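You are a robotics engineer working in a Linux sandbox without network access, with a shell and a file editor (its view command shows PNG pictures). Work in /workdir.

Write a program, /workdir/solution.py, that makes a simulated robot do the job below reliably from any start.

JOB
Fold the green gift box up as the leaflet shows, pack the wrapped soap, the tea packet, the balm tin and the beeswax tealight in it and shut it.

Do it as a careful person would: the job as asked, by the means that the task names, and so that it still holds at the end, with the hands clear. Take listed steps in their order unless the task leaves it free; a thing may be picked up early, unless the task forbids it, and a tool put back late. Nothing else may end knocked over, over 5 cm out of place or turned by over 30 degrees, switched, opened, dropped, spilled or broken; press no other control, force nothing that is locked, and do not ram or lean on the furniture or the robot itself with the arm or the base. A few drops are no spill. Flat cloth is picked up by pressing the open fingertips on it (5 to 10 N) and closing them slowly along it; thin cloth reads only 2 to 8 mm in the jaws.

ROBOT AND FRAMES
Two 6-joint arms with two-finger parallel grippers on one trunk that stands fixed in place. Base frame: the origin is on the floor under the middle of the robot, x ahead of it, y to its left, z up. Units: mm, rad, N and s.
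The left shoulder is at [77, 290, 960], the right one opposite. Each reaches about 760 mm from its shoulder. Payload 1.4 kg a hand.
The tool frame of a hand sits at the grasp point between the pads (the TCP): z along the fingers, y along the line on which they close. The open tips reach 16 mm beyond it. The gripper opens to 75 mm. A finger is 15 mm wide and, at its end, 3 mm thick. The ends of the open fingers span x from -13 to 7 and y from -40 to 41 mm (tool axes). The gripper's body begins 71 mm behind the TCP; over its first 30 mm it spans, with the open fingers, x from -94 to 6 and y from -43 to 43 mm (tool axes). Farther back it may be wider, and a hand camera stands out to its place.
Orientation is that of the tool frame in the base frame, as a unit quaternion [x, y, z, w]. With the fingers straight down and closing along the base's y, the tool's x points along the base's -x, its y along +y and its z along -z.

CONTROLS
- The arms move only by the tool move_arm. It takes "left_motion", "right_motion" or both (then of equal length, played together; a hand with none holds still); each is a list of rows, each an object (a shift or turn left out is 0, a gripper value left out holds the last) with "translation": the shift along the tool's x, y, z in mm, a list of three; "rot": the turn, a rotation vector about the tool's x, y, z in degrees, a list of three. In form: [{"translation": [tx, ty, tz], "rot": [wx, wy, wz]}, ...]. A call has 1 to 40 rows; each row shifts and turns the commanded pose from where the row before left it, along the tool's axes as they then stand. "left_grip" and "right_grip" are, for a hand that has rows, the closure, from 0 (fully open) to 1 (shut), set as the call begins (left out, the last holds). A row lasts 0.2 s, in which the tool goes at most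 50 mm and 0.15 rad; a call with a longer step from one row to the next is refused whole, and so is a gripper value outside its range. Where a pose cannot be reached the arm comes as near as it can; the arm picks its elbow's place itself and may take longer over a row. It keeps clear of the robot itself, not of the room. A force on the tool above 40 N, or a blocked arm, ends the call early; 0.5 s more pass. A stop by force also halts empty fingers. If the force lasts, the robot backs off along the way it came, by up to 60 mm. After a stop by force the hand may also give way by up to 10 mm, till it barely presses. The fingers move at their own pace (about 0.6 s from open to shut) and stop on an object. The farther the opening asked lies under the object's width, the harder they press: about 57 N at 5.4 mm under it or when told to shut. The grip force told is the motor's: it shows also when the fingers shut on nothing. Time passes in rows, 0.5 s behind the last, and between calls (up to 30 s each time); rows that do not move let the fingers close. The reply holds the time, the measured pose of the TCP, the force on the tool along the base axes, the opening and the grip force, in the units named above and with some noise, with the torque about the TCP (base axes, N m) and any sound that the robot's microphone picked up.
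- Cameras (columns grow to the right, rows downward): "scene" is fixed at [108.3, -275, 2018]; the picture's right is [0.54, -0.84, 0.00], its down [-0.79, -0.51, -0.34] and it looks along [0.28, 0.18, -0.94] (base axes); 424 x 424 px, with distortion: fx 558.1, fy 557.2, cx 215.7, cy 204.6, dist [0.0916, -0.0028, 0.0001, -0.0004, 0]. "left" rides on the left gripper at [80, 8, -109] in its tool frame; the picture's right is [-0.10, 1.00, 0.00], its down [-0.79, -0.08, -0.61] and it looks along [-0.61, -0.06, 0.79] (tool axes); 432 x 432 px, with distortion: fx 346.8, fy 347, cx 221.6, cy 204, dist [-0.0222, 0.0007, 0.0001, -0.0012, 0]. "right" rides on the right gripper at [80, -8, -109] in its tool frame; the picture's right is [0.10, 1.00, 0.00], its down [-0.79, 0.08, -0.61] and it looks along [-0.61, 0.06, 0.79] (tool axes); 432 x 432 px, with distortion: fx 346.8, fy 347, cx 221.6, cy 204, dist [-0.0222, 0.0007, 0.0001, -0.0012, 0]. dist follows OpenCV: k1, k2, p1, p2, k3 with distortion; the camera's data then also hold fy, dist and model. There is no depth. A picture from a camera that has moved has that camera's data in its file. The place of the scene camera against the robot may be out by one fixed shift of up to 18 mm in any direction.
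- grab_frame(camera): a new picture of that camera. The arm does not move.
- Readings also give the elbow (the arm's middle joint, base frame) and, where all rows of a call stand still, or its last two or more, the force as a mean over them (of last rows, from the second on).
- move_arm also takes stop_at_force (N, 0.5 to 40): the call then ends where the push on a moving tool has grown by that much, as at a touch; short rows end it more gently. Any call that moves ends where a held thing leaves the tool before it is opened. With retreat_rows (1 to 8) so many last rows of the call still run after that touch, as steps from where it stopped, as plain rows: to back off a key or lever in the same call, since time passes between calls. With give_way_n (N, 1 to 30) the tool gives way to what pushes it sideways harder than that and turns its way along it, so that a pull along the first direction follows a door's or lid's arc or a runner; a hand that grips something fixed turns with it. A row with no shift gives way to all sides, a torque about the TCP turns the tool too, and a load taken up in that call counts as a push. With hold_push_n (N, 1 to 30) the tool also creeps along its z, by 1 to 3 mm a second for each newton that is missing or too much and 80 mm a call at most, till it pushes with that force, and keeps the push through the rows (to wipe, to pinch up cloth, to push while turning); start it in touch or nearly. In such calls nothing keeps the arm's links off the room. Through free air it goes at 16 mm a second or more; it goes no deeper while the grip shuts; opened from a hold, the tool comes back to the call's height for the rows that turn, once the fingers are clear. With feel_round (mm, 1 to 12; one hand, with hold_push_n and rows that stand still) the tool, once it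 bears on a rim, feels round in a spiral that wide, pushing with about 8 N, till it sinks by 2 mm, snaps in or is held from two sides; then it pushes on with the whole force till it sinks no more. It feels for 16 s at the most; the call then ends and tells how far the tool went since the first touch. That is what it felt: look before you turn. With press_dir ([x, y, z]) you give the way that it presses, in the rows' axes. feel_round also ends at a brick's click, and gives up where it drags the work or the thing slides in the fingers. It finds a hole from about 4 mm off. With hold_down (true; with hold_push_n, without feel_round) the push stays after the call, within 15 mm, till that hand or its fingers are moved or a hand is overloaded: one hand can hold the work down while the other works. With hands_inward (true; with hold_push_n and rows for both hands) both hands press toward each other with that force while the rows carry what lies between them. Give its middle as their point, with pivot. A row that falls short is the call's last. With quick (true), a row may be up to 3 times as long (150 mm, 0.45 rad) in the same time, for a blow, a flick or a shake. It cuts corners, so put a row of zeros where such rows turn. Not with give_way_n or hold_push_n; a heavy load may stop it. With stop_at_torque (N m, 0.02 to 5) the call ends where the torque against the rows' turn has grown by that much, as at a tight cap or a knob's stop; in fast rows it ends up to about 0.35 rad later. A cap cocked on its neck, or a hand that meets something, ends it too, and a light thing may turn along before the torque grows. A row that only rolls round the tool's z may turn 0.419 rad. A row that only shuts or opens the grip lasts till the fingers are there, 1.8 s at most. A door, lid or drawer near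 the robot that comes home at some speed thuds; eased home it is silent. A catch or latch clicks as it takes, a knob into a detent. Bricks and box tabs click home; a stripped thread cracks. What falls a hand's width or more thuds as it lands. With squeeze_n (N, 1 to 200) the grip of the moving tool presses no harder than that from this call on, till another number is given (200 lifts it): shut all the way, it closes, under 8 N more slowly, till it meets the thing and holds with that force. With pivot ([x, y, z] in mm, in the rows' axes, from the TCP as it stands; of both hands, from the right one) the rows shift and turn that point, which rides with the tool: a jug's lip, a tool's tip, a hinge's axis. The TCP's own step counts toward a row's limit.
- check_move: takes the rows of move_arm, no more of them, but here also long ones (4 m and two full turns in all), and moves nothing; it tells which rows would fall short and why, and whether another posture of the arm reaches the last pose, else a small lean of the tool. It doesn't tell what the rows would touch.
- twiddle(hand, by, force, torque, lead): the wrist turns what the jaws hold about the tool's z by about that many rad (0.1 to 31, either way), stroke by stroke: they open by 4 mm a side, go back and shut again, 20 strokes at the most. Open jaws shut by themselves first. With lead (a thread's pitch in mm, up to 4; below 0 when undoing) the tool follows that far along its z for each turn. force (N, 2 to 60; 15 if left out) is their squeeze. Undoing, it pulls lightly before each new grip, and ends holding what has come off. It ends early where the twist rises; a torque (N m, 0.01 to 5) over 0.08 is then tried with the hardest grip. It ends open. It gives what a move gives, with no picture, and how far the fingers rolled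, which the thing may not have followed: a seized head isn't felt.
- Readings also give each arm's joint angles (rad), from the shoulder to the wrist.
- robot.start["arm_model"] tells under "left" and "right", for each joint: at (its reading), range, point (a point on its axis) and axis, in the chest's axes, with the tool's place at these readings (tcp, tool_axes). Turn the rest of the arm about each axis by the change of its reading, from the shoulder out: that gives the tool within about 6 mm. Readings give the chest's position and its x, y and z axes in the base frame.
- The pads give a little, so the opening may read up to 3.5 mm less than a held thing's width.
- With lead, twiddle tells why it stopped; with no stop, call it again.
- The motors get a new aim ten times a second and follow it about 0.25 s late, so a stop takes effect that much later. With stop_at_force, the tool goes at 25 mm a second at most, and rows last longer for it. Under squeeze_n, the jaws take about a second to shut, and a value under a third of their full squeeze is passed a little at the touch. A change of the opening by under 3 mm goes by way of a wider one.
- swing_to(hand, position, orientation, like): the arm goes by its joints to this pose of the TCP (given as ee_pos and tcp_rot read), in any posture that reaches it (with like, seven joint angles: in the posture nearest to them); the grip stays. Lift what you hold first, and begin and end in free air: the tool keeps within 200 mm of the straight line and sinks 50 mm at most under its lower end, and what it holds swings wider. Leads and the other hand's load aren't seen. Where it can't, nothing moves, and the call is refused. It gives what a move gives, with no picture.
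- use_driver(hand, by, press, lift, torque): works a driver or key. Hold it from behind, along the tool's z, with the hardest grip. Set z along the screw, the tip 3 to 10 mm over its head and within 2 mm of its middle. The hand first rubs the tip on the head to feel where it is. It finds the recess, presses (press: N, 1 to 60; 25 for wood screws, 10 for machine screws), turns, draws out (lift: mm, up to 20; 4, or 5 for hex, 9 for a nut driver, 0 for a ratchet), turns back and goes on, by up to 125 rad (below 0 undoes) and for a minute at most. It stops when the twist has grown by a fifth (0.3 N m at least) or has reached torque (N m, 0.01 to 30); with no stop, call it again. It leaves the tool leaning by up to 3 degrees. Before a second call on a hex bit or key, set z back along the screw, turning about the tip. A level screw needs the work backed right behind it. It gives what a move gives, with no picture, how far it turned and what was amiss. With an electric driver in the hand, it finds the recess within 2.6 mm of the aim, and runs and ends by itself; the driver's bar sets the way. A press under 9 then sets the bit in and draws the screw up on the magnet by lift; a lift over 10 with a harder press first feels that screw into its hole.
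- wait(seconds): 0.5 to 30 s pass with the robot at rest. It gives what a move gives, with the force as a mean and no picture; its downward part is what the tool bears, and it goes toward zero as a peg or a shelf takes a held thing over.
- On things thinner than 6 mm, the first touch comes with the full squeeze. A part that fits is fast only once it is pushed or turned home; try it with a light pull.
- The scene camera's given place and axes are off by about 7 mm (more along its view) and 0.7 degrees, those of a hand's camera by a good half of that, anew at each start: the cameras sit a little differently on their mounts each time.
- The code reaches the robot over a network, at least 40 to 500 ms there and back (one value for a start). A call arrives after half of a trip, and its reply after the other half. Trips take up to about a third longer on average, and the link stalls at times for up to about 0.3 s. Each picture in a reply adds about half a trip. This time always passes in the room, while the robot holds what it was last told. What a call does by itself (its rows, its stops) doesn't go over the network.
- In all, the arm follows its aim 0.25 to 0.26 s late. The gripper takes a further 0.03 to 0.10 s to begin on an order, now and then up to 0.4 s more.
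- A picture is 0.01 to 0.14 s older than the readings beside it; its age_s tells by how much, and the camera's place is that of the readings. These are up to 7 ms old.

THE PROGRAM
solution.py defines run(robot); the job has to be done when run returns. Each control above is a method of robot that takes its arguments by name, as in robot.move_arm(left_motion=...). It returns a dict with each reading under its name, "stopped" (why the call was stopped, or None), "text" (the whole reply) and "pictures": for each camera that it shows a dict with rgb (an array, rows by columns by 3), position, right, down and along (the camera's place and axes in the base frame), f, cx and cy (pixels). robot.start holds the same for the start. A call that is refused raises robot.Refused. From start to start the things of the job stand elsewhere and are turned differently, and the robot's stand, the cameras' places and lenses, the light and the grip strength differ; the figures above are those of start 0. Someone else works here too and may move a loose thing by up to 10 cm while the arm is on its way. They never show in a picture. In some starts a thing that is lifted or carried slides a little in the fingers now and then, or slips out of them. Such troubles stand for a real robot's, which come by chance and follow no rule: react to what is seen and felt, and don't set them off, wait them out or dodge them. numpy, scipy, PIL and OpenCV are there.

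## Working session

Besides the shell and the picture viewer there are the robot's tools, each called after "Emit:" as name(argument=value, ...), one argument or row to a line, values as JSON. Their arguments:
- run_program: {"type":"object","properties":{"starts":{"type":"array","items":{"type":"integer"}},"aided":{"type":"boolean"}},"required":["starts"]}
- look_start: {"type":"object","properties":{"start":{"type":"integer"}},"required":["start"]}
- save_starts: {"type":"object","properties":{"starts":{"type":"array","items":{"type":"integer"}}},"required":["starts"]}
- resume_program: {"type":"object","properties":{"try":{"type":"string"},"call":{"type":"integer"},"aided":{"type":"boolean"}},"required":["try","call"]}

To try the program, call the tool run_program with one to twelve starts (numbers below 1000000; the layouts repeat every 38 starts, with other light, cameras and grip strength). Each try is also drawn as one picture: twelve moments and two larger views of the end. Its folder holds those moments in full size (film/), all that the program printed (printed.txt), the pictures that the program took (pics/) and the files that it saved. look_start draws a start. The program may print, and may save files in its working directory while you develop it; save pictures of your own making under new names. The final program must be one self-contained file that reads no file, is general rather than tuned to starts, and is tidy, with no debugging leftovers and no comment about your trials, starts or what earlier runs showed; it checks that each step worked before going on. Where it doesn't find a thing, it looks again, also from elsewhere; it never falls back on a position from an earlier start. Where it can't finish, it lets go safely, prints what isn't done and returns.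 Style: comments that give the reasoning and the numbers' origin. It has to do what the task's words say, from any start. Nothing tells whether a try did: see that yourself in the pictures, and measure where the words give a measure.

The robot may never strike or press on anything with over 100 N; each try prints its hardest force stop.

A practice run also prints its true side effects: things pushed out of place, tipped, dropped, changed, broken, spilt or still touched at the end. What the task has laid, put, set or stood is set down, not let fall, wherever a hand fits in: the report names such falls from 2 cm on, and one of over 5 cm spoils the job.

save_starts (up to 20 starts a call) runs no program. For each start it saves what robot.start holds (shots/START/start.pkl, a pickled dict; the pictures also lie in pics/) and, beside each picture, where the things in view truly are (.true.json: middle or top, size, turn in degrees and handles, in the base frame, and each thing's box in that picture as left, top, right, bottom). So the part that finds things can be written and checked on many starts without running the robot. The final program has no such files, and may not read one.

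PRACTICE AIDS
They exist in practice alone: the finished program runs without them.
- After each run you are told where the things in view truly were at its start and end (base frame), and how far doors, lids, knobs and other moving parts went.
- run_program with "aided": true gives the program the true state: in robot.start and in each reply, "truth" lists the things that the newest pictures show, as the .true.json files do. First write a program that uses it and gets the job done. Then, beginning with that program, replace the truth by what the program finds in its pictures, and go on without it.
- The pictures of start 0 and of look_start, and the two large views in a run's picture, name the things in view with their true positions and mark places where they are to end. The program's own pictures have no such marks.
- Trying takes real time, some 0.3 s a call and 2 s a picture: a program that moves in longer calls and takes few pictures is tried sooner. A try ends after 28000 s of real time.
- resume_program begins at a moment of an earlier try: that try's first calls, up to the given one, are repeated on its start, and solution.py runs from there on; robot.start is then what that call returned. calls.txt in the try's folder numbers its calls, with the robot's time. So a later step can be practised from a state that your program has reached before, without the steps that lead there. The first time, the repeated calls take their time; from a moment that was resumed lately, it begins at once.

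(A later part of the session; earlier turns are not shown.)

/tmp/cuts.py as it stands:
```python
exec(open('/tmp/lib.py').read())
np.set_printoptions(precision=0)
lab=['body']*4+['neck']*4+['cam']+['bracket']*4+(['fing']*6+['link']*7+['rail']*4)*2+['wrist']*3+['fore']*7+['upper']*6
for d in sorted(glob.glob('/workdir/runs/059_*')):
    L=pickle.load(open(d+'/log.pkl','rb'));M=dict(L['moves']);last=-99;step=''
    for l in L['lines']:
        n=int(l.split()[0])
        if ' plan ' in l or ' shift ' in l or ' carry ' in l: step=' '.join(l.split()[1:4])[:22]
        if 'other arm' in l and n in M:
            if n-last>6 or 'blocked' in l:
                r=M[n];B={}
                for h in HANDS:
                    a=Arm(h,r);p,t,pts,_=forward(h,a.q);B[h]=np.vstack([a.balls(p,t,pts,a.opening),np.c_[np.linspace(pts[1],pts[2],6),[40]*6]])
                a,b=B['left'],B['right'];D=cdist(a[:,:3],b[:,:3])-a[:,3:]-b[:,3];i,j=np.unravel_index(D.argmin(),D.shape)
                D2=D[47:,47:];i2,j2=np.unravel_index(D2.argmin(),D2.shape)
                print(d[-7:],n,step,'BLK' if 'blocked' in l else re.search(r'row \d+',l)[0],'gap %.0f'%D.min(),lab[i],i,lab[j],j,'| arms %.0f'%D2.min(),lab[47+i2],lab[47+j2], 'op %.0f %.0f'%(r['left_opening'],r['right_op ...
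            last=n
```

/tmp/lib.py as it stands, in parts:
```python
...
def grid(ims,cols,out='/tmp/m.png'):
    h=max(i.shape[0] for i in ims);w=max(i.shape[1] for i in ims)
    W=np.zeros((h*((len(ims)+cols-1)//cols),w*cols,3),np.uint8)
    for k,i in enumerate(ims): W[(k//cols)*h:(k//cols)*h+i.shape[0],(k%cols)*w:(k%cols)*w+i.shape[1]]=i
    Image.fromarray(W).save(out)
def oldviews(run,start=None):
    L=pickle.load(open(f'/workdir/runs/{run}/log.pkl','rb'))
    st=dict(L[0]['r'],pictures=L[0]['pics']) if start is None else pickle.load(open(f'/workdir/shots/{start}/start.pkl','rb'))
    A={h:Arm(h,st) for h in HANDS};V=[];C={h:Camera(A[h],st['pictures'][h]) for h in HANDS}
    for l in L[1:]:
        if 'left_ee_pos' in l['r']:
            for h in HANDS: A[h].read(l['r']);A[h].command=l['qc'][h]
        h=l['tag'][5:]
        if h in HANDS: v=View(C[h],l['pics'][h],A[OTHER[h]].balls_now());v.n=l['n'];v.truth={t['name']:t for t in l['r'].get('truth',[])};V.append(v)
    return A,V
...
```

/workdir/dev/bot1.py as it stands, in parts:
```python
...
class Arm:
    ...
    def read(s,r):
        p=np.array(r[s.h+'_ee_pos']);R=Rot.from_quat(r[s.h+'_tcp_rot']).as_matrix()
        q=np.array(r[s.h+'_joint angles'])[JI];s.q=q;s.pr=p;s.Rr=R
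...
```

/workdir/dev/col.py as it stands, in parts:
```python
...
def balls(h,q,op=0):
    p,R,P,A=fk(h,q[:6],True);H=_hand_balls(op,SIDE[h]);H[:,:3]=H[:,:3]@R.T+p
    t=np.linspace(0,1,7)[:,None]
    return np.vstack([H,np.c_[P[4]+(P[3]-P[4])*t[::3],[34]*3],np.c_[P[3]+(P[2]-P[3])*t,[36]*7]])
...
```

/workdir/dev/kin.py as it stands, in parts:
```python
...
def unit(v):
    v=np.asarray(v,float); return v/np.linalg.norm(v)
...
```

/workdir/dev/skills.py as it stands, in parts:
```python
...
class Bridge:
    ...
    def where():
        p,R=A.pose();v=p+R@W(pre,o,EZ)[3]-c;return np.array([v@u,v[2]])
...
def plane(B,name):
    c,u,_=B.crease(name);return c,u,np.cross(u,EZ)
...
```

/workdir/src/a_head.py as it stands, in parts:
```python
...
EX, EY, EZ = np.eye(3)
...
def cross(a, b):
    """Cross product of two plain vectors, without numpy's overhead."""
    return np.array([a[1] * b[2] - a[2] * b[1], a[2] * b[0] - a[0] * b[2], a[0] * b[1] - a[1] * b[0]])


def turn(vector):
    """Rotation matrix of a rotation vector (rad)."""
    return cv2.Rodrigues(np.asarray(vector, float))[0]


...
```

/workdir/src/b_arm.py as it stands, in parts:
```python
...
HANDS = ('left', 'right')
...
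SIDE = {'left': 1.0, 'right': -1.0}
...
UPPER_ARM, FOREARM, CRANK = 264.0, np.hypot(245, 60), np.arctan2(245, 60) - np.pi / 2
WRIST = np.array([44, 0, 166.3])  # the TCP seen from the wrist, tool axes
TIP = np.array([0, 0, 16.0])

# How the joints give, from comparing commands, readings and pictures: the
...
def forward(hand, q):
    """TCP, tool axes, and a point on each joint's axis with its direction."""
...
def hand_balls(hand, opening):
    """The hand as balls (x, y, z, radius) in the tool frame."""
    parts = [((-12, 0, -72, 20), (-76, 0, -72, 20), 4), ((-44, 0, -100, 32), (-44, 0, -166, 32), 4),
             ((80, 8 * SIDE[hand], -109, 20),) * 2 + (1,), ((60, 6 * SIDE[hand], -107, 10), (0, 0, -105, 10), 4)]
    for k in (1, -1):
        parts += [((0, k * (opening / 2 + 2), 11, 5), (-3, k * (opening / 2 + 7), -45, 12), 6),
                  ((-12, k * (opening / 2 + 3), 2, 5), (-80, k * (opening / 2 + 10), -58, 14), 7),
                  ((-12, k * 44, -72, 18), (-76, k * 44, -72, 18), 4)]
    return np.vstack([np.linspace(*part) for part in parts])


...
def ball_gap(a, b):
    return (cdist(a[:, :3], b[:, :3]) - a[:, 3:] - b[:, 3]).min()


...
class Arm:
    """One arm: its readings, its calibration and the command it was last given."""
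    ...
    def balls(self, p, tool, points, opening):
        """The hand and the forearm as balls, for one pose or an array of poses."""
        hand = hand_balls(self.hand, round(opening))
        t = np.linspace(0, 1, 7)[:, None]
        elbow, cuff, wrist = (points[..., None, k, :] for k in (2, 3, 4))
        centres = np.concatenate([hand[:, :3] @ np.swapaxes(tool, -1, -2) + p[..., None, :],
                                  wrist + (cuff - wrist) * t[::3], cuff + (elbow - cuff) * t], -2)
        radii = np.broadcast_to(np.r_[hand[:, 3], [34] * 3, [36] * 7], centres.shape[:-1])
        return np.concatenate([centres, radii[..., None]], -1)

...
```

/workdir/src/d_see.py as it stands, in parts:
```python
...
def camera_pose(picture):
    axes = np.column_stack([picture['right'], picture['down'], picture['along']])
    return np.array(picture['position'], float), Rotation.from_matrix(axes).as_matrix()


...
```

View /workdir/runs/059_start16/film.png

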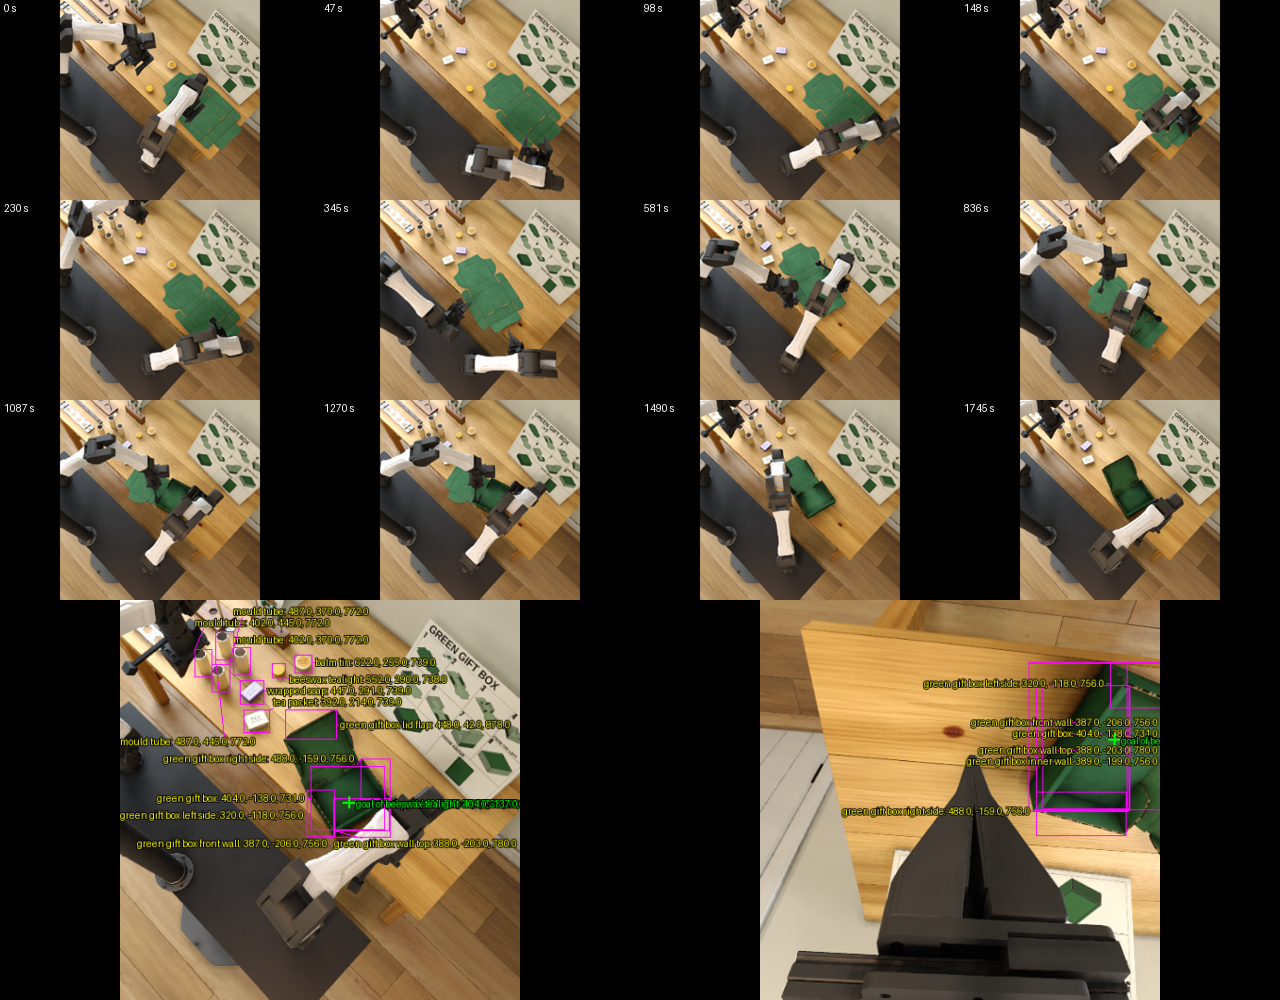

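```bash
cd /workdir; cat > /tmp/p4.py <<'E'
exec(open('/tmp/lib.py').read())
D=[x for f in sorted(glob.glob('/workdir/runs/057*/probe.pkl')) for x in pickle.load(open(f,'rb'))]
A={h:Arm.__new__(Arm) for h in HANDS}
for h in HANDS: A[h].hand=h
out=[]
for op,body,Q,text in D:
    if body or 'refused' in text: continue
    rows=set()
    other=False
    for l in text.split('\n'):
        m=re.search(r'short: row ([\d, ]+) \(',l)
        if m:
            if 'other arm' in l: rows|={int(x) for x in m[1].split(',')}
            else: other=True
    if other: continue
    F=[[forward(h,q) for q in Q[k]] for k,h in enumerate(HANDS)]
    out.append(dict(op=op,rows=rows,Q=Q,p=np.array([[f[0] for f in x] for x in F]),t=np.array([[f[1] for f in x] for x in F]),pts=np.array([[f[2] for f in x] for x in F]),ax=np.array([[f[3] for f in x] for x in F])))
pickle.dump(out,open('/tmp/probe_fk.pkl','wb'))
lab=['body']*4+['neck']*4+['cam']+['bracket']*4+(['fing']*6+['link']*7+['rail']*4)*2+['wrist']*3+['fore']*7+['upper']*6
P={};N={}
for o in out:
    B=[np.concatenate([A[h].balls(o['p'][k],o['t'][k],o['pts'][k],o['op']),np.concatenate([np.linspace(o['pts'][k][:,1],o['pts'][k][:,2],6,axis=1),np.full((40,6,1),40)],-1)],1) for k,h in enumerate(HANDS)]
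    per=[r for r in sorted(o['rows']) if all(r+k in o['rows'] or r+k>40 for k in (1,2,3)) and r<=38]
    def at(r):
        a,b=B[0][r-1],B[1][r-1];d=cdist(a[:,:3],b[:,:3])-a[:,3:]-b[:,3];i,j=np.unravel_index(d.argmin(),d.shape);return tuple(sorted([lab[i],lab[j]])),d.min()
    if per: k,g=at(per[0]);P.setdefault(k,[]).append(g)
for k,v in sorted(P.items(),key=lambda x:-len(x[1])): print(k,len(v),np.percentile(v,[0,25,50,75,100]).round())
E
python3 /tmp/p4.py
```

```text
('link', 'rail') 52 [-18.  -3.  17.  29.  60.]
('rail', 'rail') 37 [-17.  -5.  13.  30.  54.]
('rail', 'wrist') 30 [-1. 19. 34. 44. 63.]
('fing', 'rail') 19 [-17.  -6.   2.  11.  32.]
('fore', 'rail') 18 [-13.  -2.   8.  18.  53.]
('link', 'wrist') 18 [ 8. 31. 41. 53. 65.]
('cam', 'wrist') 16 [-8. -3.  5. 34. 60.]
('cam', 'neck') 12 [-18. -15.  -5.  25.  58.]
('body', 'wrist') 10 [ 9. 24. 41. 53. 62.]
('cam', 'rail') 10 [ 3.  8. 15. 25. 58.]
('neck', 'rail') 9 [-19.  -4.  24.  39.  48.]
('body', 'link') 8 [-15.  -7.  -1.  10.  34.]
('cam', 'link') 8 [ 2.  9. 20. 28. 48.]
('fing', 'wrist') 7 [ 3. 13. 23. 32. 46.]
('fore', 'link') 7 [ 2.  6.  9. 12. 27.]
('body', 'rail') 6 [-2. 10. 23. 31. 66.]
('fore', 'wrist') 6 [16. 28. 40. 42. 55.]
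('link', 'neck') 5 [-15. -15.  -5.  23.  26.]
('fing', 'fing') 5 [-13.  -8.  -8.  -3.   9.]
('cam', 'fing') 4 [ 3.  5.  7. 12. 24.]
('fore', 'fore') 3 [ 3. 10. 18. 36. 55.]
('link', 'link') 3 [-7.  6. 18. 26. 33.]
('fing', 'neck') 3 [-8.  1.  9. 30. 51.]
('bracket', 'cam') 3 [-13.  -7.  -1.   2.   5.]
('fing', 'link') 3 [11. 11. 11. 15. 19.]
('body', 'fing') 2 [11. 12. 12. 13. 14.]
('cam', 'fore') 2 [10. 11. 12. 13. 13.]
('wrist', 'wrist') 2 [51. 54. 56. 58. 61.]
('fing', 'fore') 2 [10. 13. 16. 18. 21.]
('body', 'body') 1 [47. 47. 47. 47. 47.]
('body', 'fore') 1 [37. 37. 37. 37. 37.]
('cam', 'cam') 1 [36. 36. 36. 36. 36.]
('bracket', 'bracket') 1 [-9. -9. -9. -9. -9.]
('bracket', 'rail') 1 [-12. -12. -12. -12. -12.]
```

```bash
cd /workdir; cat > /tmp/p5.py <<'E'
exec(open('/tmp/lib.py').read())
out=pickle.load(open('/tmp/probe_fk.pkl','rb'))
def frames(h,q):
    side=SIDE[h];p,tool,pts,ax=forward(h,q);plane=turn(-side*q[0]*EZ);pit=plane@turn((q[1]+q[2]+q[3])*EY)
    return np.array([plane@turn(q[1]*EY),plane@turn((q[1]+q[2]+CRANK)*EY),pit,pit@turn(-side*(q[4]-np.pi/2)*EX),tool]),np.array([pts[1],pts[2],pts[3],pts[4],p])
A={h:Arm.__new__(Arm) for h in HANDS}
for h in HANDS: A[h].hand=h
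S=[]
rng=np.random.default_rng(0)
for n,o in enumerate(out):
    per=[r for r in sorted(o['rows']) if all(r+k in o['rows'] or r+k>40 for k in (1,2)) and r<=39]
    last=per[0] if per else 41
    B=[A[h].balls(o['p'][k],o['t'][k],o['pts'][k],o['op']) for k,h in enumerate(HANDS)]
    g=np.array([ball_gap(B[0][r],B[1][r]) for r in range(40)])
    neg=[r for r in range(8,last) if r not in o['rows']]
    pick=set(neg[-2:] if per else [])|set(sorted(neg,key=lambda r:g[r-1])[:1])|set(rng.choice(neg,min(2,len(neg)),replace=False))
    for r,y in [(r,0) for r in pick]+[(r,1) for r in per[:2]]:
        fr=[frames(h,o['Q'][k][r-1]) for k,h in enumerate(HANDS)]
        S.append((y,o['op'],np.array([f[0] for f in fr]),np.array([f[1] for f in fr]),g[r-1],n))
pickle.dump(S,open('/tmp/S.pkl','wb'))
y=np.array([s[0] for s in S]);g=np.array([s[4] for s in S])
print(len(S),y.sum())
for lo in range(-20,80,10): m=(g>=lo)&(g<lo+10);print(lo,m.sum(),y[m].mean().round(2))
E
python3 /tmp/p5.py
```

```text
6930 669
-20 683 0.11
-10 540 0.2
0 554 0.21
10 549 0.17
20 498 0.16
30 488 0.16
40 497 0.13
50 461 0.08
60 410 0.02
70 284 0.0
```

```bash
cd /workdir; cat > /tmp/p6.py <<'E'
import os;os.environ['OMP_NUM_THREADS']='1'
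import numpy as np,pickle,sys
np.set_printoptions(precision=0,suppress=True,linewidth=200)
S=pickle.load(open('/tmp/S.pkl','rb'));MIR=int(sys.argv[1])
y=np.array([s[0] for s in S]);op=np.array([s[1] for s in S],float);R=np.array([s[2] for s in S]);O=np.array([s[3] for s in S]);tr=np.array([s[5] for s in S])
# frame, finger sign, x,y,z,r
b=[]
for z in (60,130,200,264): b.append((0,0,0,0,z,40))
for z in (40,100,160,210,252): b+= [(1,0,0,k*8,z,30) for k in (1,-1)]
for z in (30,74): b+=[(2,0,x,k*10,z,26) for k in (1,-1) for x in (-12,12)]
for z in (0,30): b+=[(3,0,x,k*10,z,26) for k in (1,-1) for x in (-12,12)]
for z in (-150,-120,-95): b+=[(4,0,-44,k*8,z,28) for k in (1,-1)]
b+=[(4,0,x,k*25,-75,18) for x in (-76,-44,-12) for k in (1,-1)]
b+=[(4,0,80,0,-109,18),(4,0,90,0,-120,14),(4,0,50,0,-107,10),(4,0,20,0,-107,10)]
for k in (1,-1): b+=[(4,k,0,k*2,11,5),(4,k,-2,k*4,-15,8),(4,k,-3,k*7,-45,12),(4,k,-40,k*6,-25,9),(4,k,-70,k*10,-55,13),(4,k,-44,-k*50,-68,10),(4,k,-20,-k*50,-68,8),(4,k,-70,-k*50,-68,8)]
b=np.array(b,float);fi=b[:,0].astype(int);fs=b[:,1];P0=b[:,2:].copy();P=P0.copy()
def world(idx,P):
    W=[]
    for k in (0,1):
        L=np.broadcast_to(P[:,:3],(len(idx),len(P),3)).copy();L[:,:,1]+=fs*op[idx,None]/2
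        if k and MIR: L[:,:,1]*=-1
        W.append(np.einsum('nbij,nbj->nbi',R[idx,k][:,fi],L)+O[idx,k][:,fi])
    return W
def gaps(idx,P):
    a,c=world(idx,P);d=np.sqrt(np.maximum((a*a).sum(-1)[:,:,None]+(c*c).sum(-1)[:,None]-2*a@c.transpose(0,2,1),1e-6))
    return a,c,d,d-P[:,3,None]-P[:,3]
rng=np.random.default_rng(0);m=v=0;test=tr%5==0;pos=np.nonzero((y==1)&~test)[0];neg=np.nonzero((y==0)&~test)[0]
for it in range(1,2501):
    idx=np.r_[rng.choice(pos,50),rng.choice(neg,150)];tau=max(2,10-it/150);s=max(3,12-it/150)
    a,c,d,G=gaps(idx,P);g0=G.min((1,2));w=np.exp(-(G-g0[:,None,None])/tau);Z=w.sum((1,2));w/=Z[:,None,None];g=g0
    sg=1/(1+np.exp(np.clip(g/s,-30,30)));p=.02+.9*sg;dl=np.where(y[idx]==1,-1/p,1/(1-p))*.9*sg*(1-sg)*(-1/s)
    w*=dl[:,None,None];u=w/d
    ga=u.sum(2)[...,None]*a-u@c;gc=u.sum(1)[...,None]*c-u.transpose(0,2,1)@a
    la=np.einsum('nbij,nbi->bj',R[idx,0][:,fi],ga);lc=np.einsum('nbij,nbi->bj',R[idx,1][:,fi],gc)
    if MIR: lc[:,1]*=-1
    grad=np.c_[la+lc,-w.sum((0,1))-w.sum((0,2))]+(P-P0)*4e-4
    m=.9*m+.1*grad;v=.99*v+.01*grad**2;P-=(0.8 if it<1800 else .25)*m/(np.sqrt(v/(1-.99**it))+1e-3);P[:,3]=np.maximum(P[:,3],0)
g=np.concatenate([gaps(i,P)[3].min((1,2)) for i in np.array_split(np.arange(len(y)),30)])
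for name,M in (('train',~test),('test',test)):
    print(name,' '.join('%d:%d/%d'%(lo,y[k].sum(),k.sum()) for lo in range(-30,70,10) for k in [M&(g>=lo)&(g<lo+10)]))
for k in range(len(P)): print(fi[k],int(fs[k]),P0[k],P[k])
pickle.dump((fi,fs,P),open('/tmp/fit%d.pkl'%MIR,'wb'))
E
(python3 /tmp/p6.py 0 > /tmp/a.txt &  python3 /tmp/p6.py 1 > /tmp/b.txt; wait); head -2 /tmp/b.txt; cat /tmp/a.txt
```

```text
train -30:1/8 -20:53/131 -10:366/917 0:118/1312 10:6/635 20:3/384 30:1/311 40:0/295 50:2/288 60:0/237
test -30:0/0 -20:7/27 -10:49/191 0:52/313 10:10/195 20:0/108 30:0/73 40:0/85 50:0/51 60:0/53
train -30:3/24 -20:59/187 -10:378/935 0:99/1259 10:7/591 20:2/389 30:1/347 40:0/306 50:2/249 60:0/231
test -30:2/7 -20:6/52 -10:42/184 0:55/297 10:12/180 20:1/92 30:0/71 40:0/80 50:0/73 60:0/58
0 0 [ 0.  0. 60. 40.] [ 0.  0. 60. 40.]
0 0 [  0.   0. 130.  40.] [ -1.   1. 130.  38.]
0 0 [  0.   0. 200.  40.] [  3. -10. 197.  48.]
0 0 [  0.   0. 264.  40.] [ -0.  -3. 263.  37.]
1 0 [ 0.  8. 40. 30.] [-2.  6. 40. 27.]
1 0 [ 0. -8. 40. 30.] [-1. -8. 40. 29.]
1 0 [  0.   8. 100.  30.] [22. 17. 88. 33.]
1 0 [  0.  -8. 100.  30.] [-17. -20.  86.  26.]
1 0 [  0.   8. 160.  30.] [ -4.  -1. 159.  10.]
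1 0 [  0.  -8. 160.  30.] [ -5.  -2. 159.  10.]
1 0 [  0.   8. 210.  30.] [  4.  21. 199.  11.]
1 0 [  0.  -8. 210.  30.] [ -1.  -4. 207.   4.]
1 0 [  0.   8. 252.  30.] [-21.  36. 276.   4.]
1 0 [  0.  -8. 252.  30.] [-27. -40. 254.  16.]
2 0 [-12.  10.  30.  26.] [-36.  40.  28.  11.]
2 0 [12. 10. 30. 26.] [19. 30. 44.  0.]
2 0 [-12. -10.  30.  26.] [-40.   8.  21.   0.]
2 0 [ 12. -10.  30.  26.] [ -3. -35.  32.   5.]
2 0 [-12.  10.  74.  26.] [-83.   3. 103.  16.]
2 0 [12. 10. 74. 26.] [15. 10. 86.  0.]
2 0 [-12. -10.  74.  26.] [-42. -24.  91.   4.]
2 0 [ 12. -10.  74.  26.] [ 19. -16.  91.   1.]
3 0 [-12.  10.   0.  26.] [-91.   5. -19.  20.]
3 0 [12. 10.  0. 26.] [19. 16. 10.  0.]
3 0 [-12. -10.   0.  26.] [-18. -27.  -7.   0.]
3 0 [ 12. -10.   0.  26.] [ 21. -13.  14.   3.]
3 0 [-12.  10.  30.  26.] [-32.  37.  40.   2.]
3 0 [12. 10. 30. 26.] [-4. 34. 34.  0.]
3 0 [-12. -10.  30.  26.] [-14. -25.  34.   0.]
3 0 [ 12. -10.  30.  26.] [ 24. -11.  46.   1.]
4 0 [ -44.    8. -150.   28.] [ -32.   -4. -151.    0.]
4 0 [ -44.   -8. -150.   28.] [ -31.   -6. -151.    0.]
4 0 [ -44.    8. -120.   28.] [ -39.   11. -105.    0.]
4 0 [ -44.   -8. -120.   28.] [ -31.   -1. -127.    0.]
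4 0 [-44.   8. -95.  28.] [-36.  21. -96.   2.]
4 0 [-44.  -8. -95.  28.] [ -38.   10. -100.    0.]
4 0 [-76.  25. -75.  18.] [-60.  53. -82.   2.]
4 0 [-76. -25. -75.  18.] [-101.  -23.  -67.    4.]
4 0 [-44.  25. -75.  18.] [-46.  38. -74.   0.]
4 0 [-44. -25. -75.  18.] [-43. -23. -57.   0.]
4 0 [-12.  25. -75.  18.] [ -6.  57. -74.   0.]
4 0 [-12. -25. -75.  18.] [ -10.  -42. -102.    5.]
4 0 [  80.    0. -109.   18.] [  83.    2. -127.    8.]
4 0 [  90.    0. -120.   14.] [  95.    8. -111.   11.]
4 0 [  50.    0. -107.   10.] [ 30.  16. -97.   2.]
4 0 [  20.    0. -107.   10.] [  25.    3. -118.    4.]
4 1 [ 0.  2. 11.  5.] [ 13. -16.  11.   2.]
4 1 [ -2.   4. -15.   8.] [ 7. 14. -1.  0.]
4 1 [ -3.   7. -45.  12.] [-10.  35. -46.   4.]
4 1 [-40.   6. -25.   9.] [-51.  30. -42.   7.]
4 1 [-70.  10. -55.  13.] [-96.  10. -30.   7.]
4 1 [-44. -50. -68.  10.] [-43. -53. -63.   0.]
4 1 [-20. -50. -68.   8.] [-25. -44. -47.   1.]
4 1 [-70. -50. -68.   8.] [-87. -45. -88.   1.]
4 -1 [ 0. -2. 11.  5.] [ -1. -16.  11.   2.]
4 -1 [ -2.  -4. -15.   8.] [ -5. -30. -27.   4.]
4 -1 [ -3.  -7. -45.  12.] [ -0. -26. -60.   2.]
4 -1 [-40.  -6. -25.   9.] [-27. -16. -18.   0.]
4 -1 [-70. -10. -55.  13.] [-72. -29. -47.   9.]
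4 -1 [-44.  50. -68.  10.] [-58.  33. -42.   1.]
4 -1 [-20.  50. -68.   8.] [-19.  62. -66.   0.]
4 -1 [-70.  50. -68.   8.] [-99.  56. -63.   2.]
```

```bash
cd /workdir; cat > /tmp/p7.py <<'E'
exec(open('/tmp/lib.py').read())
ims=[]
for s in (3,19):
    d=pickle.load(open(f'/workdir/shots/{s}/start.pkl','rb'));pic=d['pictures']['scene'];pos,ax=camera_pose(pic)
    K=np.array([[pic['f'],0,pic['cx']],[0,pic['fy'],pic['cy']],[0,0,1]]);im=cv2.undistort(np.ascontiguousarray(pic['rgb']),K,np.array(pic['dist']))
    im=(255*(im/255.)**.55).astype(np.uint8);im=cv2.resize(im,None,fx=3,fy=3,interpolation=cv2.INTER_CUBIC)
    for h in HANDS:
        a=Arm(h,d);p,t,pts,axs=forward(h,a.q);B=a.balls(p,t,pts,75)
        mot=-SIDE[h]*axs[4]
        B=np.vstack([B[[0,3,4,7,8,47,49,52,56]],np.c_[np.linspace(pts[1],pts[2],3),[40]*3],np.r_[pts[4]-mot*90,20]])
        for k,b in enumerate(B):
            l=(b[:3]-pos)@ax;u=(l[:2]/l[2]*pic['f']+[pic['cx'],pic['cy']])*3
            cv2.circle(im,u.astype(int).tolist(),int(b[3]/l[2]*pic['f']*3),(255,0,0) if k==len(B)-1 else (0,255,255),1)
    ims.append(im[:1150,:950])
grid(ims,2)
E
python3 /tmp/p7.py
```

```text
(no output)
```

View /tmp/m.png

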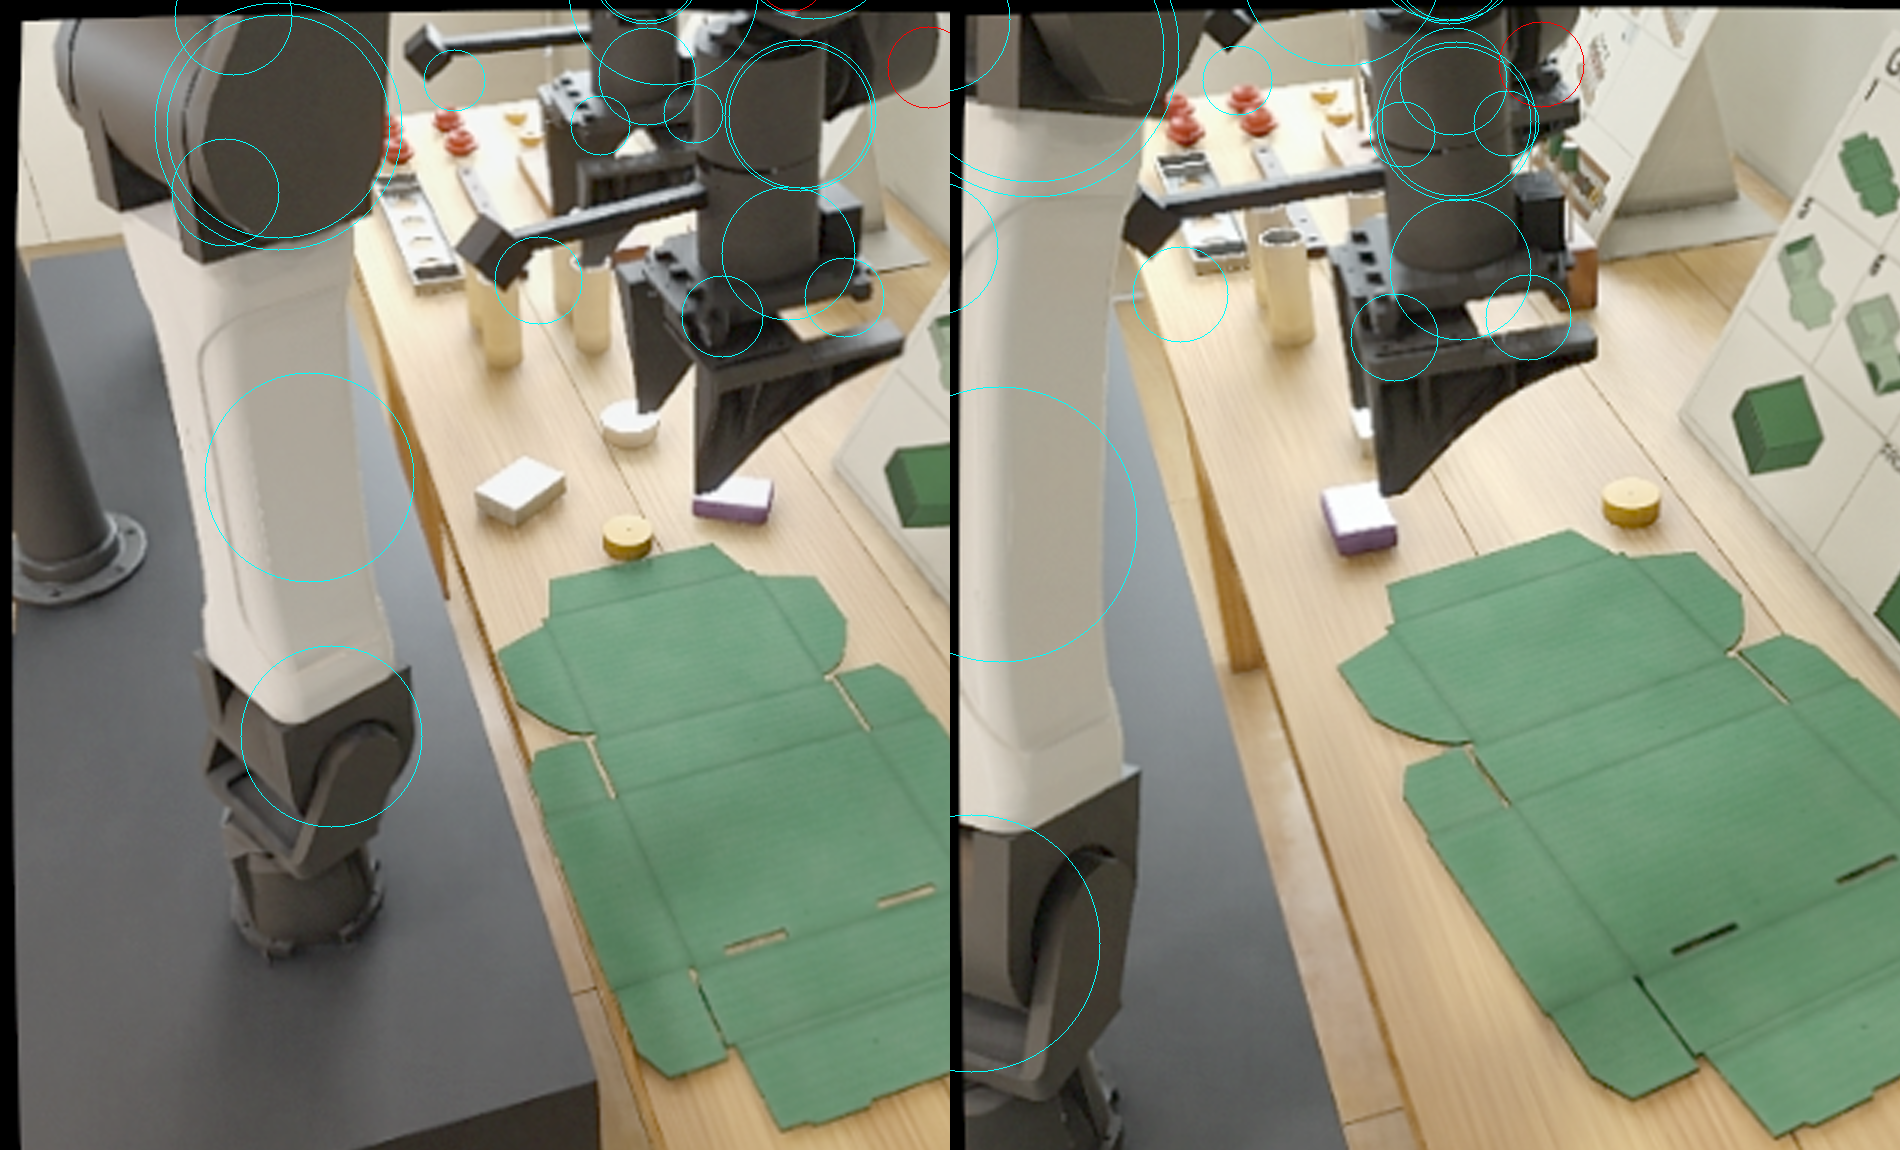

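```bash
cd /workdir; cp -r src keep/src_1230; python3 - <<'E'
import re
p='/workdir/src/b_arm.py';s=open(p).read()
old=s[s.index("    parts = [((-12, 0, -72, 20)"):s.index("    return np.vstack([np.linspace(*part) for part in parts])")]
new='''    parts = [((-12, 0, -72, 20), (-80, 0, -72, 20), 4), ((-44, 0, -100, 32), (-44, 0, -166, 32), 4),
             ((88, 8 * SIDE[hand], -120, 22),) * 2 + (1,), ((62, 6 * SIDE[hand], -122, 10), (0, 0, -122, 10), 4)]
    for k in (1, -1):
        parts += [((0, k * (opening / 2 + 2), 11, 5), (-3, k * (opening / 2 + 7), -45, 12), 6),
                  ((-12, k * (opening / 2 + 3), 2, 5), (-88, k * (opening / 2 + 10), -58, 14), 7),
                  ((-12, k * 44, -72, 18), (-84, k * 44, -72, 18), 4)]
'''
s=s.replace(old,new)
old=s[s.index('        """The hand and the forearm as balls'):s.index("        return np.concatenate([centres, radii[..., None]], -1)")]
new='''        """The hand, the wrist with its motor, the forearm and the upper arm as balls; takes arrays of poses too."""
        hand = hand_balls(self.hand, round(opening))
        t = np.linspace(0, 1, 7)[:, None]
        post, root, elbow, cuff, wrist = (points[..., None, k, :] for k in range(5))
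        motor = unit(np.cross(wrist - cuff, np.cross(EZ, root - post)))
        centres = np.concatenate([hand[:, :3] @ np.swapaxes(tool, -1, -2) + p[..., None, :],
                                  wrist + motor * [[42], [80]], wrist + (cuff - wrist) * t[::3],
                                  cuff + (elbow - cuff) * t, root + (elbow - root) * t[2:]], -2)
        radii = np.broadcast_to(np.r_[hand[:, 3], [34] * 5, [36] * 7, [UPPER_RADIUS] * 5], centres.shape[:-1])
'''
s=s.replace(old,new)
s=s.replace("TIP = np.array([0, 0, 16.0])","TIP = np.array([0, 0, 16.0])\nUPPER_RADIUS = 46.0")
open(p,'w').write(s)
E
cat > /tmp/p8.py <<'E'
exec(open('/tmp/lib.py').read())
out=pickle.load(open('/tmp/probe_fk.pkl','rb'))
A={h:Arm.__new__(Arm) for h in HANDS}
for h in HANDS: A[h].hand=h
lab=['body']*4+['neck']*4+['cam']+['bracket']*4+(['fing']*6+['link']*7+['rail']*4)*2+['motor']*2+['wrist']*3+['fore']*7+['upper']*5
P={};H=np.zeros((20,3))
for o in out:
    B=[A[h].balls(o['p'][k],o['t'][k],o['pts'][k],o['op']) for k,h in enumerate(HANDS)]
    per=[r for r in sorted(o['rows']) if all(r+k in o['rows'] or r+k>40 for k in (1,2,3)) and r<=38]
    def at(r):
        a,b=B[0][r-1],B[1][r-1];d=cdist(a[:,:3],b[:,:3])-a[:,3:]-b[:,3];i,j=np.unravel_index(d.argmin(),d.shape);return tuple(sorted([lab[i],lab[j]])),d.min()
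    if per: k,g=at(per[0]);P.setdefault(k,[]).append(g)
    for r in range(9,(per[0] if per else 40)+1):
        g=at(r)[1];k=int(np.clip((g+50)//10,0,19));H[k]+=[1,r in o['rows'] and not(per and r==per[0]),bool(per) and r==per[0]]
for k,v in sorted(P.items(),key=lambda x:-len(x[1]))[:14]: print(k,len(v),np.percentile(v,[0,25,50,75,100]).round())
for k in range(14): print(k*10-50,H[k])
E
python3 /tmp/p8.py; sed -i "s/\['wrist'\]\*3+\['fore'\]\*7+\['upper'\]\*6/['motor']*2+['wrist']*3+['fore']*7+['upper']*11/" /tmp/cuts.py; python3 /tmp/cuts.py | cut -c1-90
```

```text
('motor', 'rail') 53 [-38. -19. -15.  -8.   5.]
('motor', 'motor') 45 [-32. -17. -11.  -5.   6.]
('link', 'motor') 33 [-21.  -9.  -4.  -1.  11.]
('cam', 'motor') 22 [-25. -18. -14. -11.   6.]
('fore', 'motor') 18 [-26.   2.   4.   6.  10.]
('fing', 'motor') 15 [-19. -11.  -9.  -4.   5.]
('motor', 'wrist') 15 [-25. -21.  -9.  -0.   4.]
('body', 'motor') 13 [-23.  -9.  -5.  -3.   5.]
('motor', 'neck') 13 [-22. -18. -11.  -7.   1.]
('fore', 'rail') 12 [-15.  -6.  -1.  10.  13.]
('link', 'rail') 10 [-21. -15. -10.  -6.  60.]
('bracket', 'motor') 7 [-17. -15. -13. -12.  -9.]
('cam', 'neck') 6 [-24. -17. -17. -16. -11.]
('fing', 'rail') 5 [-16. -13.  -3.   1.  10.]
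-50 [1247.    2.    0.]
-40 [1553.   13.    8.]
-30 [2556.   70.   29.]
-20 [3806.  178.  106.]
-10 [4354.   99.  107.]
0 [4419.   37.   56.]
10 [4469.    6.    8.]
20 [4347.    0.    0.]
30 [4230.    0.    0.]
40 [4154.    1.    0.]
50 [4322.    0.    1.]
60 [4038.    0.    0.]
70 [3630.    0.    0.]
80 [3335.    0.    0.]
_start0 101 shift ((14.0), 'left', row 8 gap -9 rail 46 motor 48 | arms 35 wrist motor op 
start11 273 shift ((14.0), 'right' row 8 gap 6 body 3 motor 48 | arms 35 motor motor op 0 
start11 358 plan FoldEar front row 10 gap 1 motor 48 wrist 49 | arms 1 motor wrist op 2 0
start16 90 carry tealight 15 row 7 gap 2 fore 56 motor 48 | arms 2 fore motor op 0 0
start16 96 carry tealight 15 BLK gap -5 fore 57 motor 48 | arms -5 fore motor op 0 0
start16 167 plan Overfold side+ row 10 gap 19 motor 48 upper 62 | arms 19 motor upper op 0
start16 170 plan Overfold side+ BLK gap 20 motor 48 upper 62 | arms 20 motor upper op 0 0
start16 602 plan Overfold wing+ row 36 gap 17 fore 57 motor 48 | arms 17 fore motor op 0 0
start16 624 plan Overfold wing+ row 24 gap -11 rail 46 motor 48 | arms 63 wrist motor op 0
_start2 93 plan Overfold side+ row 5 gap 20 motor 48 fore 57 | arms 20 motor fore op 0 0
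_start2 285 plan Overfold side- row 12 gap -4 motor 48 upper 62 | arms -4 motor upper op 0
_start2 292 plan Overfold side- row 5 gap 36 motor 48 upper 62 | arms 36 motor upper op 0 
_start2 323 plan Overfold side- row 11 gap -2 motor 48 upper 62 | arms -2 motor upper op 0
_start3 167 plan Overfold side+ row 1 gap 12 motor 48 cam 8 | arms 73 motor wrist op 0 0
start30 217 plan Overfold side+ row 6 gap 5 motor 48 upper 63 | arms 5 motor upper op 0 0
start30 237 plan Overfold side+ row 7 gap 12 motor 48 fore 57 | arms 12 motor fore op 0 0
_start4 105 plan Overfold side+ row 14 gap 30 motor 48 fore 57 | arms 30 motor fore op 0 0
_start4 147 plan Overfold side+ row 7 gap -22 rail 46 motor 48 | arms 59 wrist motor op 0 
_start4 283 plan FoldEar front row 10 gap -0 motor 47 motor 48 | arms -0 motor motor op 0 
_start4 293 plan FoldEar front BLK gap -8 motor 47 motor 48 | arms -8 motor motor op 0 16
_start5 198 plan FoldEar back row 11 gap -6 motor 48 cam 8 | arms 106 motor motor op 0 45
_start5 201 plan FoldEar back BLK gap -8 motor 48 cam 8 | arms 107 motor wrist op 0 45
_start5 206 plan FoldEar back BLK gap -4 motor 48 cam 8 | arms 112 motor wrist op 0 59
_start5 218 plan FoldEar back BLK gap -19 motor 48 cam 8 | arms 80 motor motor op 0 45
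_start5 234 plan FoldEar back row 13 gap -20 motor 48 cam 8 | arms 93 motor wrist op 0 44
_start5 236 plan FoldEar back BLK gap -20 motor 48 cam 8 | arms 92 motor wrist op 0 44
_start5 238 plan FoldEar back BLK gap -21 motor 48 cam 8 | arms 92 motor wrist op 0 58
_start5 631 shift ((14.0), 'left', row 35 gap -9 motor 48 motor 48 | arms -9 motor motor o
```

```bash
cd /workdir; cat > /tmp/p9.py <<'E'
exec(open('/tmp/lib.py').read())
np.set_printoptions(precision=0)
lab=['body']*4+['neck']*4+['cam']+['bracket']*4+(['fing']*6+['link']*7+['rail']*4)*2+['motor']*2+['wrist']*3+['fore']*7+['upper']*5
def gaps(B):
    c,r=B[:-5,:3],B[:-5,3]
    beyond = np.stack([c[..., 0] - 160, np.abs(c[..., 1]) - 420, c[..., 2] - 860], -1)
    posts = np.linalg.norm([c[..., 0] - 65, np.abs(c[..., 1]) - 300, np.maximum(c[..., 2] - 1000, 0)], axis=0) - 60
    a=np.linalg.norm(np.maximum(beyond, 0), axis=-1)-r;b=posts-r
    own=(cdist(B[:49,:3],B[-8:,:3])-B[:49,3:]-B[-8:,3]).min(1)
    return 'stand %.0f %s post %.0f %s own %.0f %s'%(a.min(),lab[a.argmin()],b.min(),lab[b.argmin()],own.min(),lab[own.argmin()]),min(a.min(),b.min(),own.min())
for d in sorted(glob.glob('/workdir/runs/059_*')):
    L=pickle.load(open(d+'/log.pkl','rb'));M=dict(L['moves']);last=-99;step=''
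    for l in L['lines']:
        n=int(l.split()[0])
        if ' plan ' in l or ' shift ' in l or ' carry ' in l: step=' '.join(l.split()[1:4])[:22]
        if "robot's body" in l and n in M:
            if n-last>6:
                r=M[n];h=l.split()[1];a=Arm(h,r);p,t,pts,_=forward(h,a.q);B=a.balls(p,t,pts,a.opening)
                print(d[-7:],n,step,h,re.search(r'row \d+',l)[0],gaps(B)[0],p,t[:,2].round(2)*100,a.q*100,l[-40:])
            last=n
D=[x for f in sorted(glob.glob('/workdir/runs/057*/probe.pkl')) for x in pickle.load(open(f,'rb'))]
A={h:Arm.__new__(Arm) for h in HANDS}
for h in HANDS: A[h].hand=h
G=[]
for op,body,Q,text in D:
    for l in text.split('\n'):
        if "robot's body" in l:
            h=l.split()[0];r=int(re.search(r'\(row (\d+)',l)[1]);q=Q[HANDS.index(h)][r-1];p,t,pts,_=forward(h,q);g=gaps(A[h].balls(p,t,pts,op));G.append(g[1])
            if g[1]>10 and r>7: print(h,r,g[0],p,q*100)
print(len(G),np.percentile(G,[5,25,50,75,95,100]))
E
python3 /tmp/p9.py | cut -c1-210 | tail -40
```

```text
_start3 139 shift ((14.0), 'left', left row 19 stand 101 rail post 62 rail own 147 neck [ 156. -134. 1000.] [ 67. -31. -68.] [ 169.   39.  163.   80.  234. -159.] ot's body; short by 9.0 mm and 0.07 rad)
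_start3 210 plan Lever side- left row 8 stand 10 cam post 78 rail own 159 neck [ 248. -218.  752.] [ 20. -37. -91.] [123. 110. 108.  53. 163.  15.] 's body; short by 14.0 mm and 0.035 rad)
_start3 221 plan Lever side- left row 1 stand 7 cam post 74 rail own 159 neck [ 244. -218.  750.] [ 20. -37. -91.] [124. 110. 108.  53. 164.  15.] 's body; short by 15.0 mm and 0.052 rad)
_start3 453 plan Overfold top left row 32 stand 97 rail post 114 fore own 154 neck [ 166.  -12. 1000.] [ 68. -34. -64.] [ 172.  -10.  222.   66.  239. -171.] t's body; short by 5.0 mm and 0.052 rad)
_start3 516 plan RollIn front left row 30 stand 112 rail post 101 fore own 141 rail [ 168.   45. 1014.] [ 68. -32. -66.] [ 175.  -31.  231.   85.  238. -157.] t's body; short by 7.0 mm and 0.105 rad)
_start3 554 plan RollIn front left row 30 stand 114 rail post 99 fore own 136 rail [ 164.   50. 1016.] [ 68. -33. -65.] [ 177.  -34.  233.   87.  239. -159.] t's body; short by 6.0 mm and 0.087 rad)
_start3 595 plan RollIn front right row 6 stand -1 cam post 82 fore own 159 neck [ 306. -102.  792.] [ 36.  49. -79.] [ 43.  25. 262. -31. 127.  71.] bot's body; short by 8.0 mm and 0.0 rad)
_start3 606 plan RollIn front right row 2 stand 2 cam post 101 fore own 174 neck [310. -66. 776.] [ 37.  41. -84.] [ 60.  35. 250. -27. 144.  79.] t's body; short by 6.0 mm and 0.052 rad)
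_start4 127 plan Overfold side+ right row 12 stand 9 rail post 123 fore own 172 neck [281. -76. 748.] [ 26.  13. -96.] [  99.   47.  237.    4.  172. -105.] t's body; short by 6.0 mm and 0.017 rad)
left 40 stand 89 fing post 104 rail own 118 rail [ 73.  66. 965.] [177. -25. 213. 117. 219. 149.]
right 32 stand 70 rail post 82 cam own 54 cam [ 147. -123.  960.] [178.  -3. 223. 123. 229. -40.]
right 13 stand 13 fing post 28 fing own 29 cam [ 128. -201.  890.] [125.  -1. 234. 117. 166. -44.]
left 18 stand 17 link post 13 fing own 11 cam [127. 387. 894.] [-131.   18.  229.  127.  141.   37.]
right 30 stand 47 link post 118 fore own 106 cam [170. -36. 961.] [174.   3. 224.  78. 247. -92.]
right 40 stand 13 fing post 134 fore own 139 neck [ 73.   5. 889.] [ 167.   17.  200.   96.  156. -157.]
left 28 stand 23 fing post 31 fing own 13 cam [ 95. 420. 898.] [-169.   16.  225.  126.  135.   31.]
right 39 stand 57 fing post 81 link own 152 cam [124.  82. 930.] [172.  33. 183.  63. 239.   6.]
left 33 stand 76 fing post 126 fore own 145 neck [128. -28. 951.] [152.  -4. 203.  85. 214. 164.]
right 37 stand 112 fing post 105 rail own 84 cam [108.  33. 987.] [173.  41. 143. 141. 203. -72.]
right 40 stand 43 link post 69 cam own 64 cam [ 165. -100.  943.] [175. -11. 238.  88. 240. -56.]
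right 32 stand 14 link post 139 fore own 128 cam [137. -60. 890.] [171.  33. 204. 111. 205. -99.]
left 31 stand 55 link post 137 fore own 111 cam [155.  31. 946.] [ 171.   26.  195.  118.  223. -100.]
right 40 stand 111 fing post 137 fore own 109 neck [ 62.  12. 987.] [151.  28. 147. 143. 169.  99.]
610 [-21. -11.  -4.   0.   7. 109.]
```

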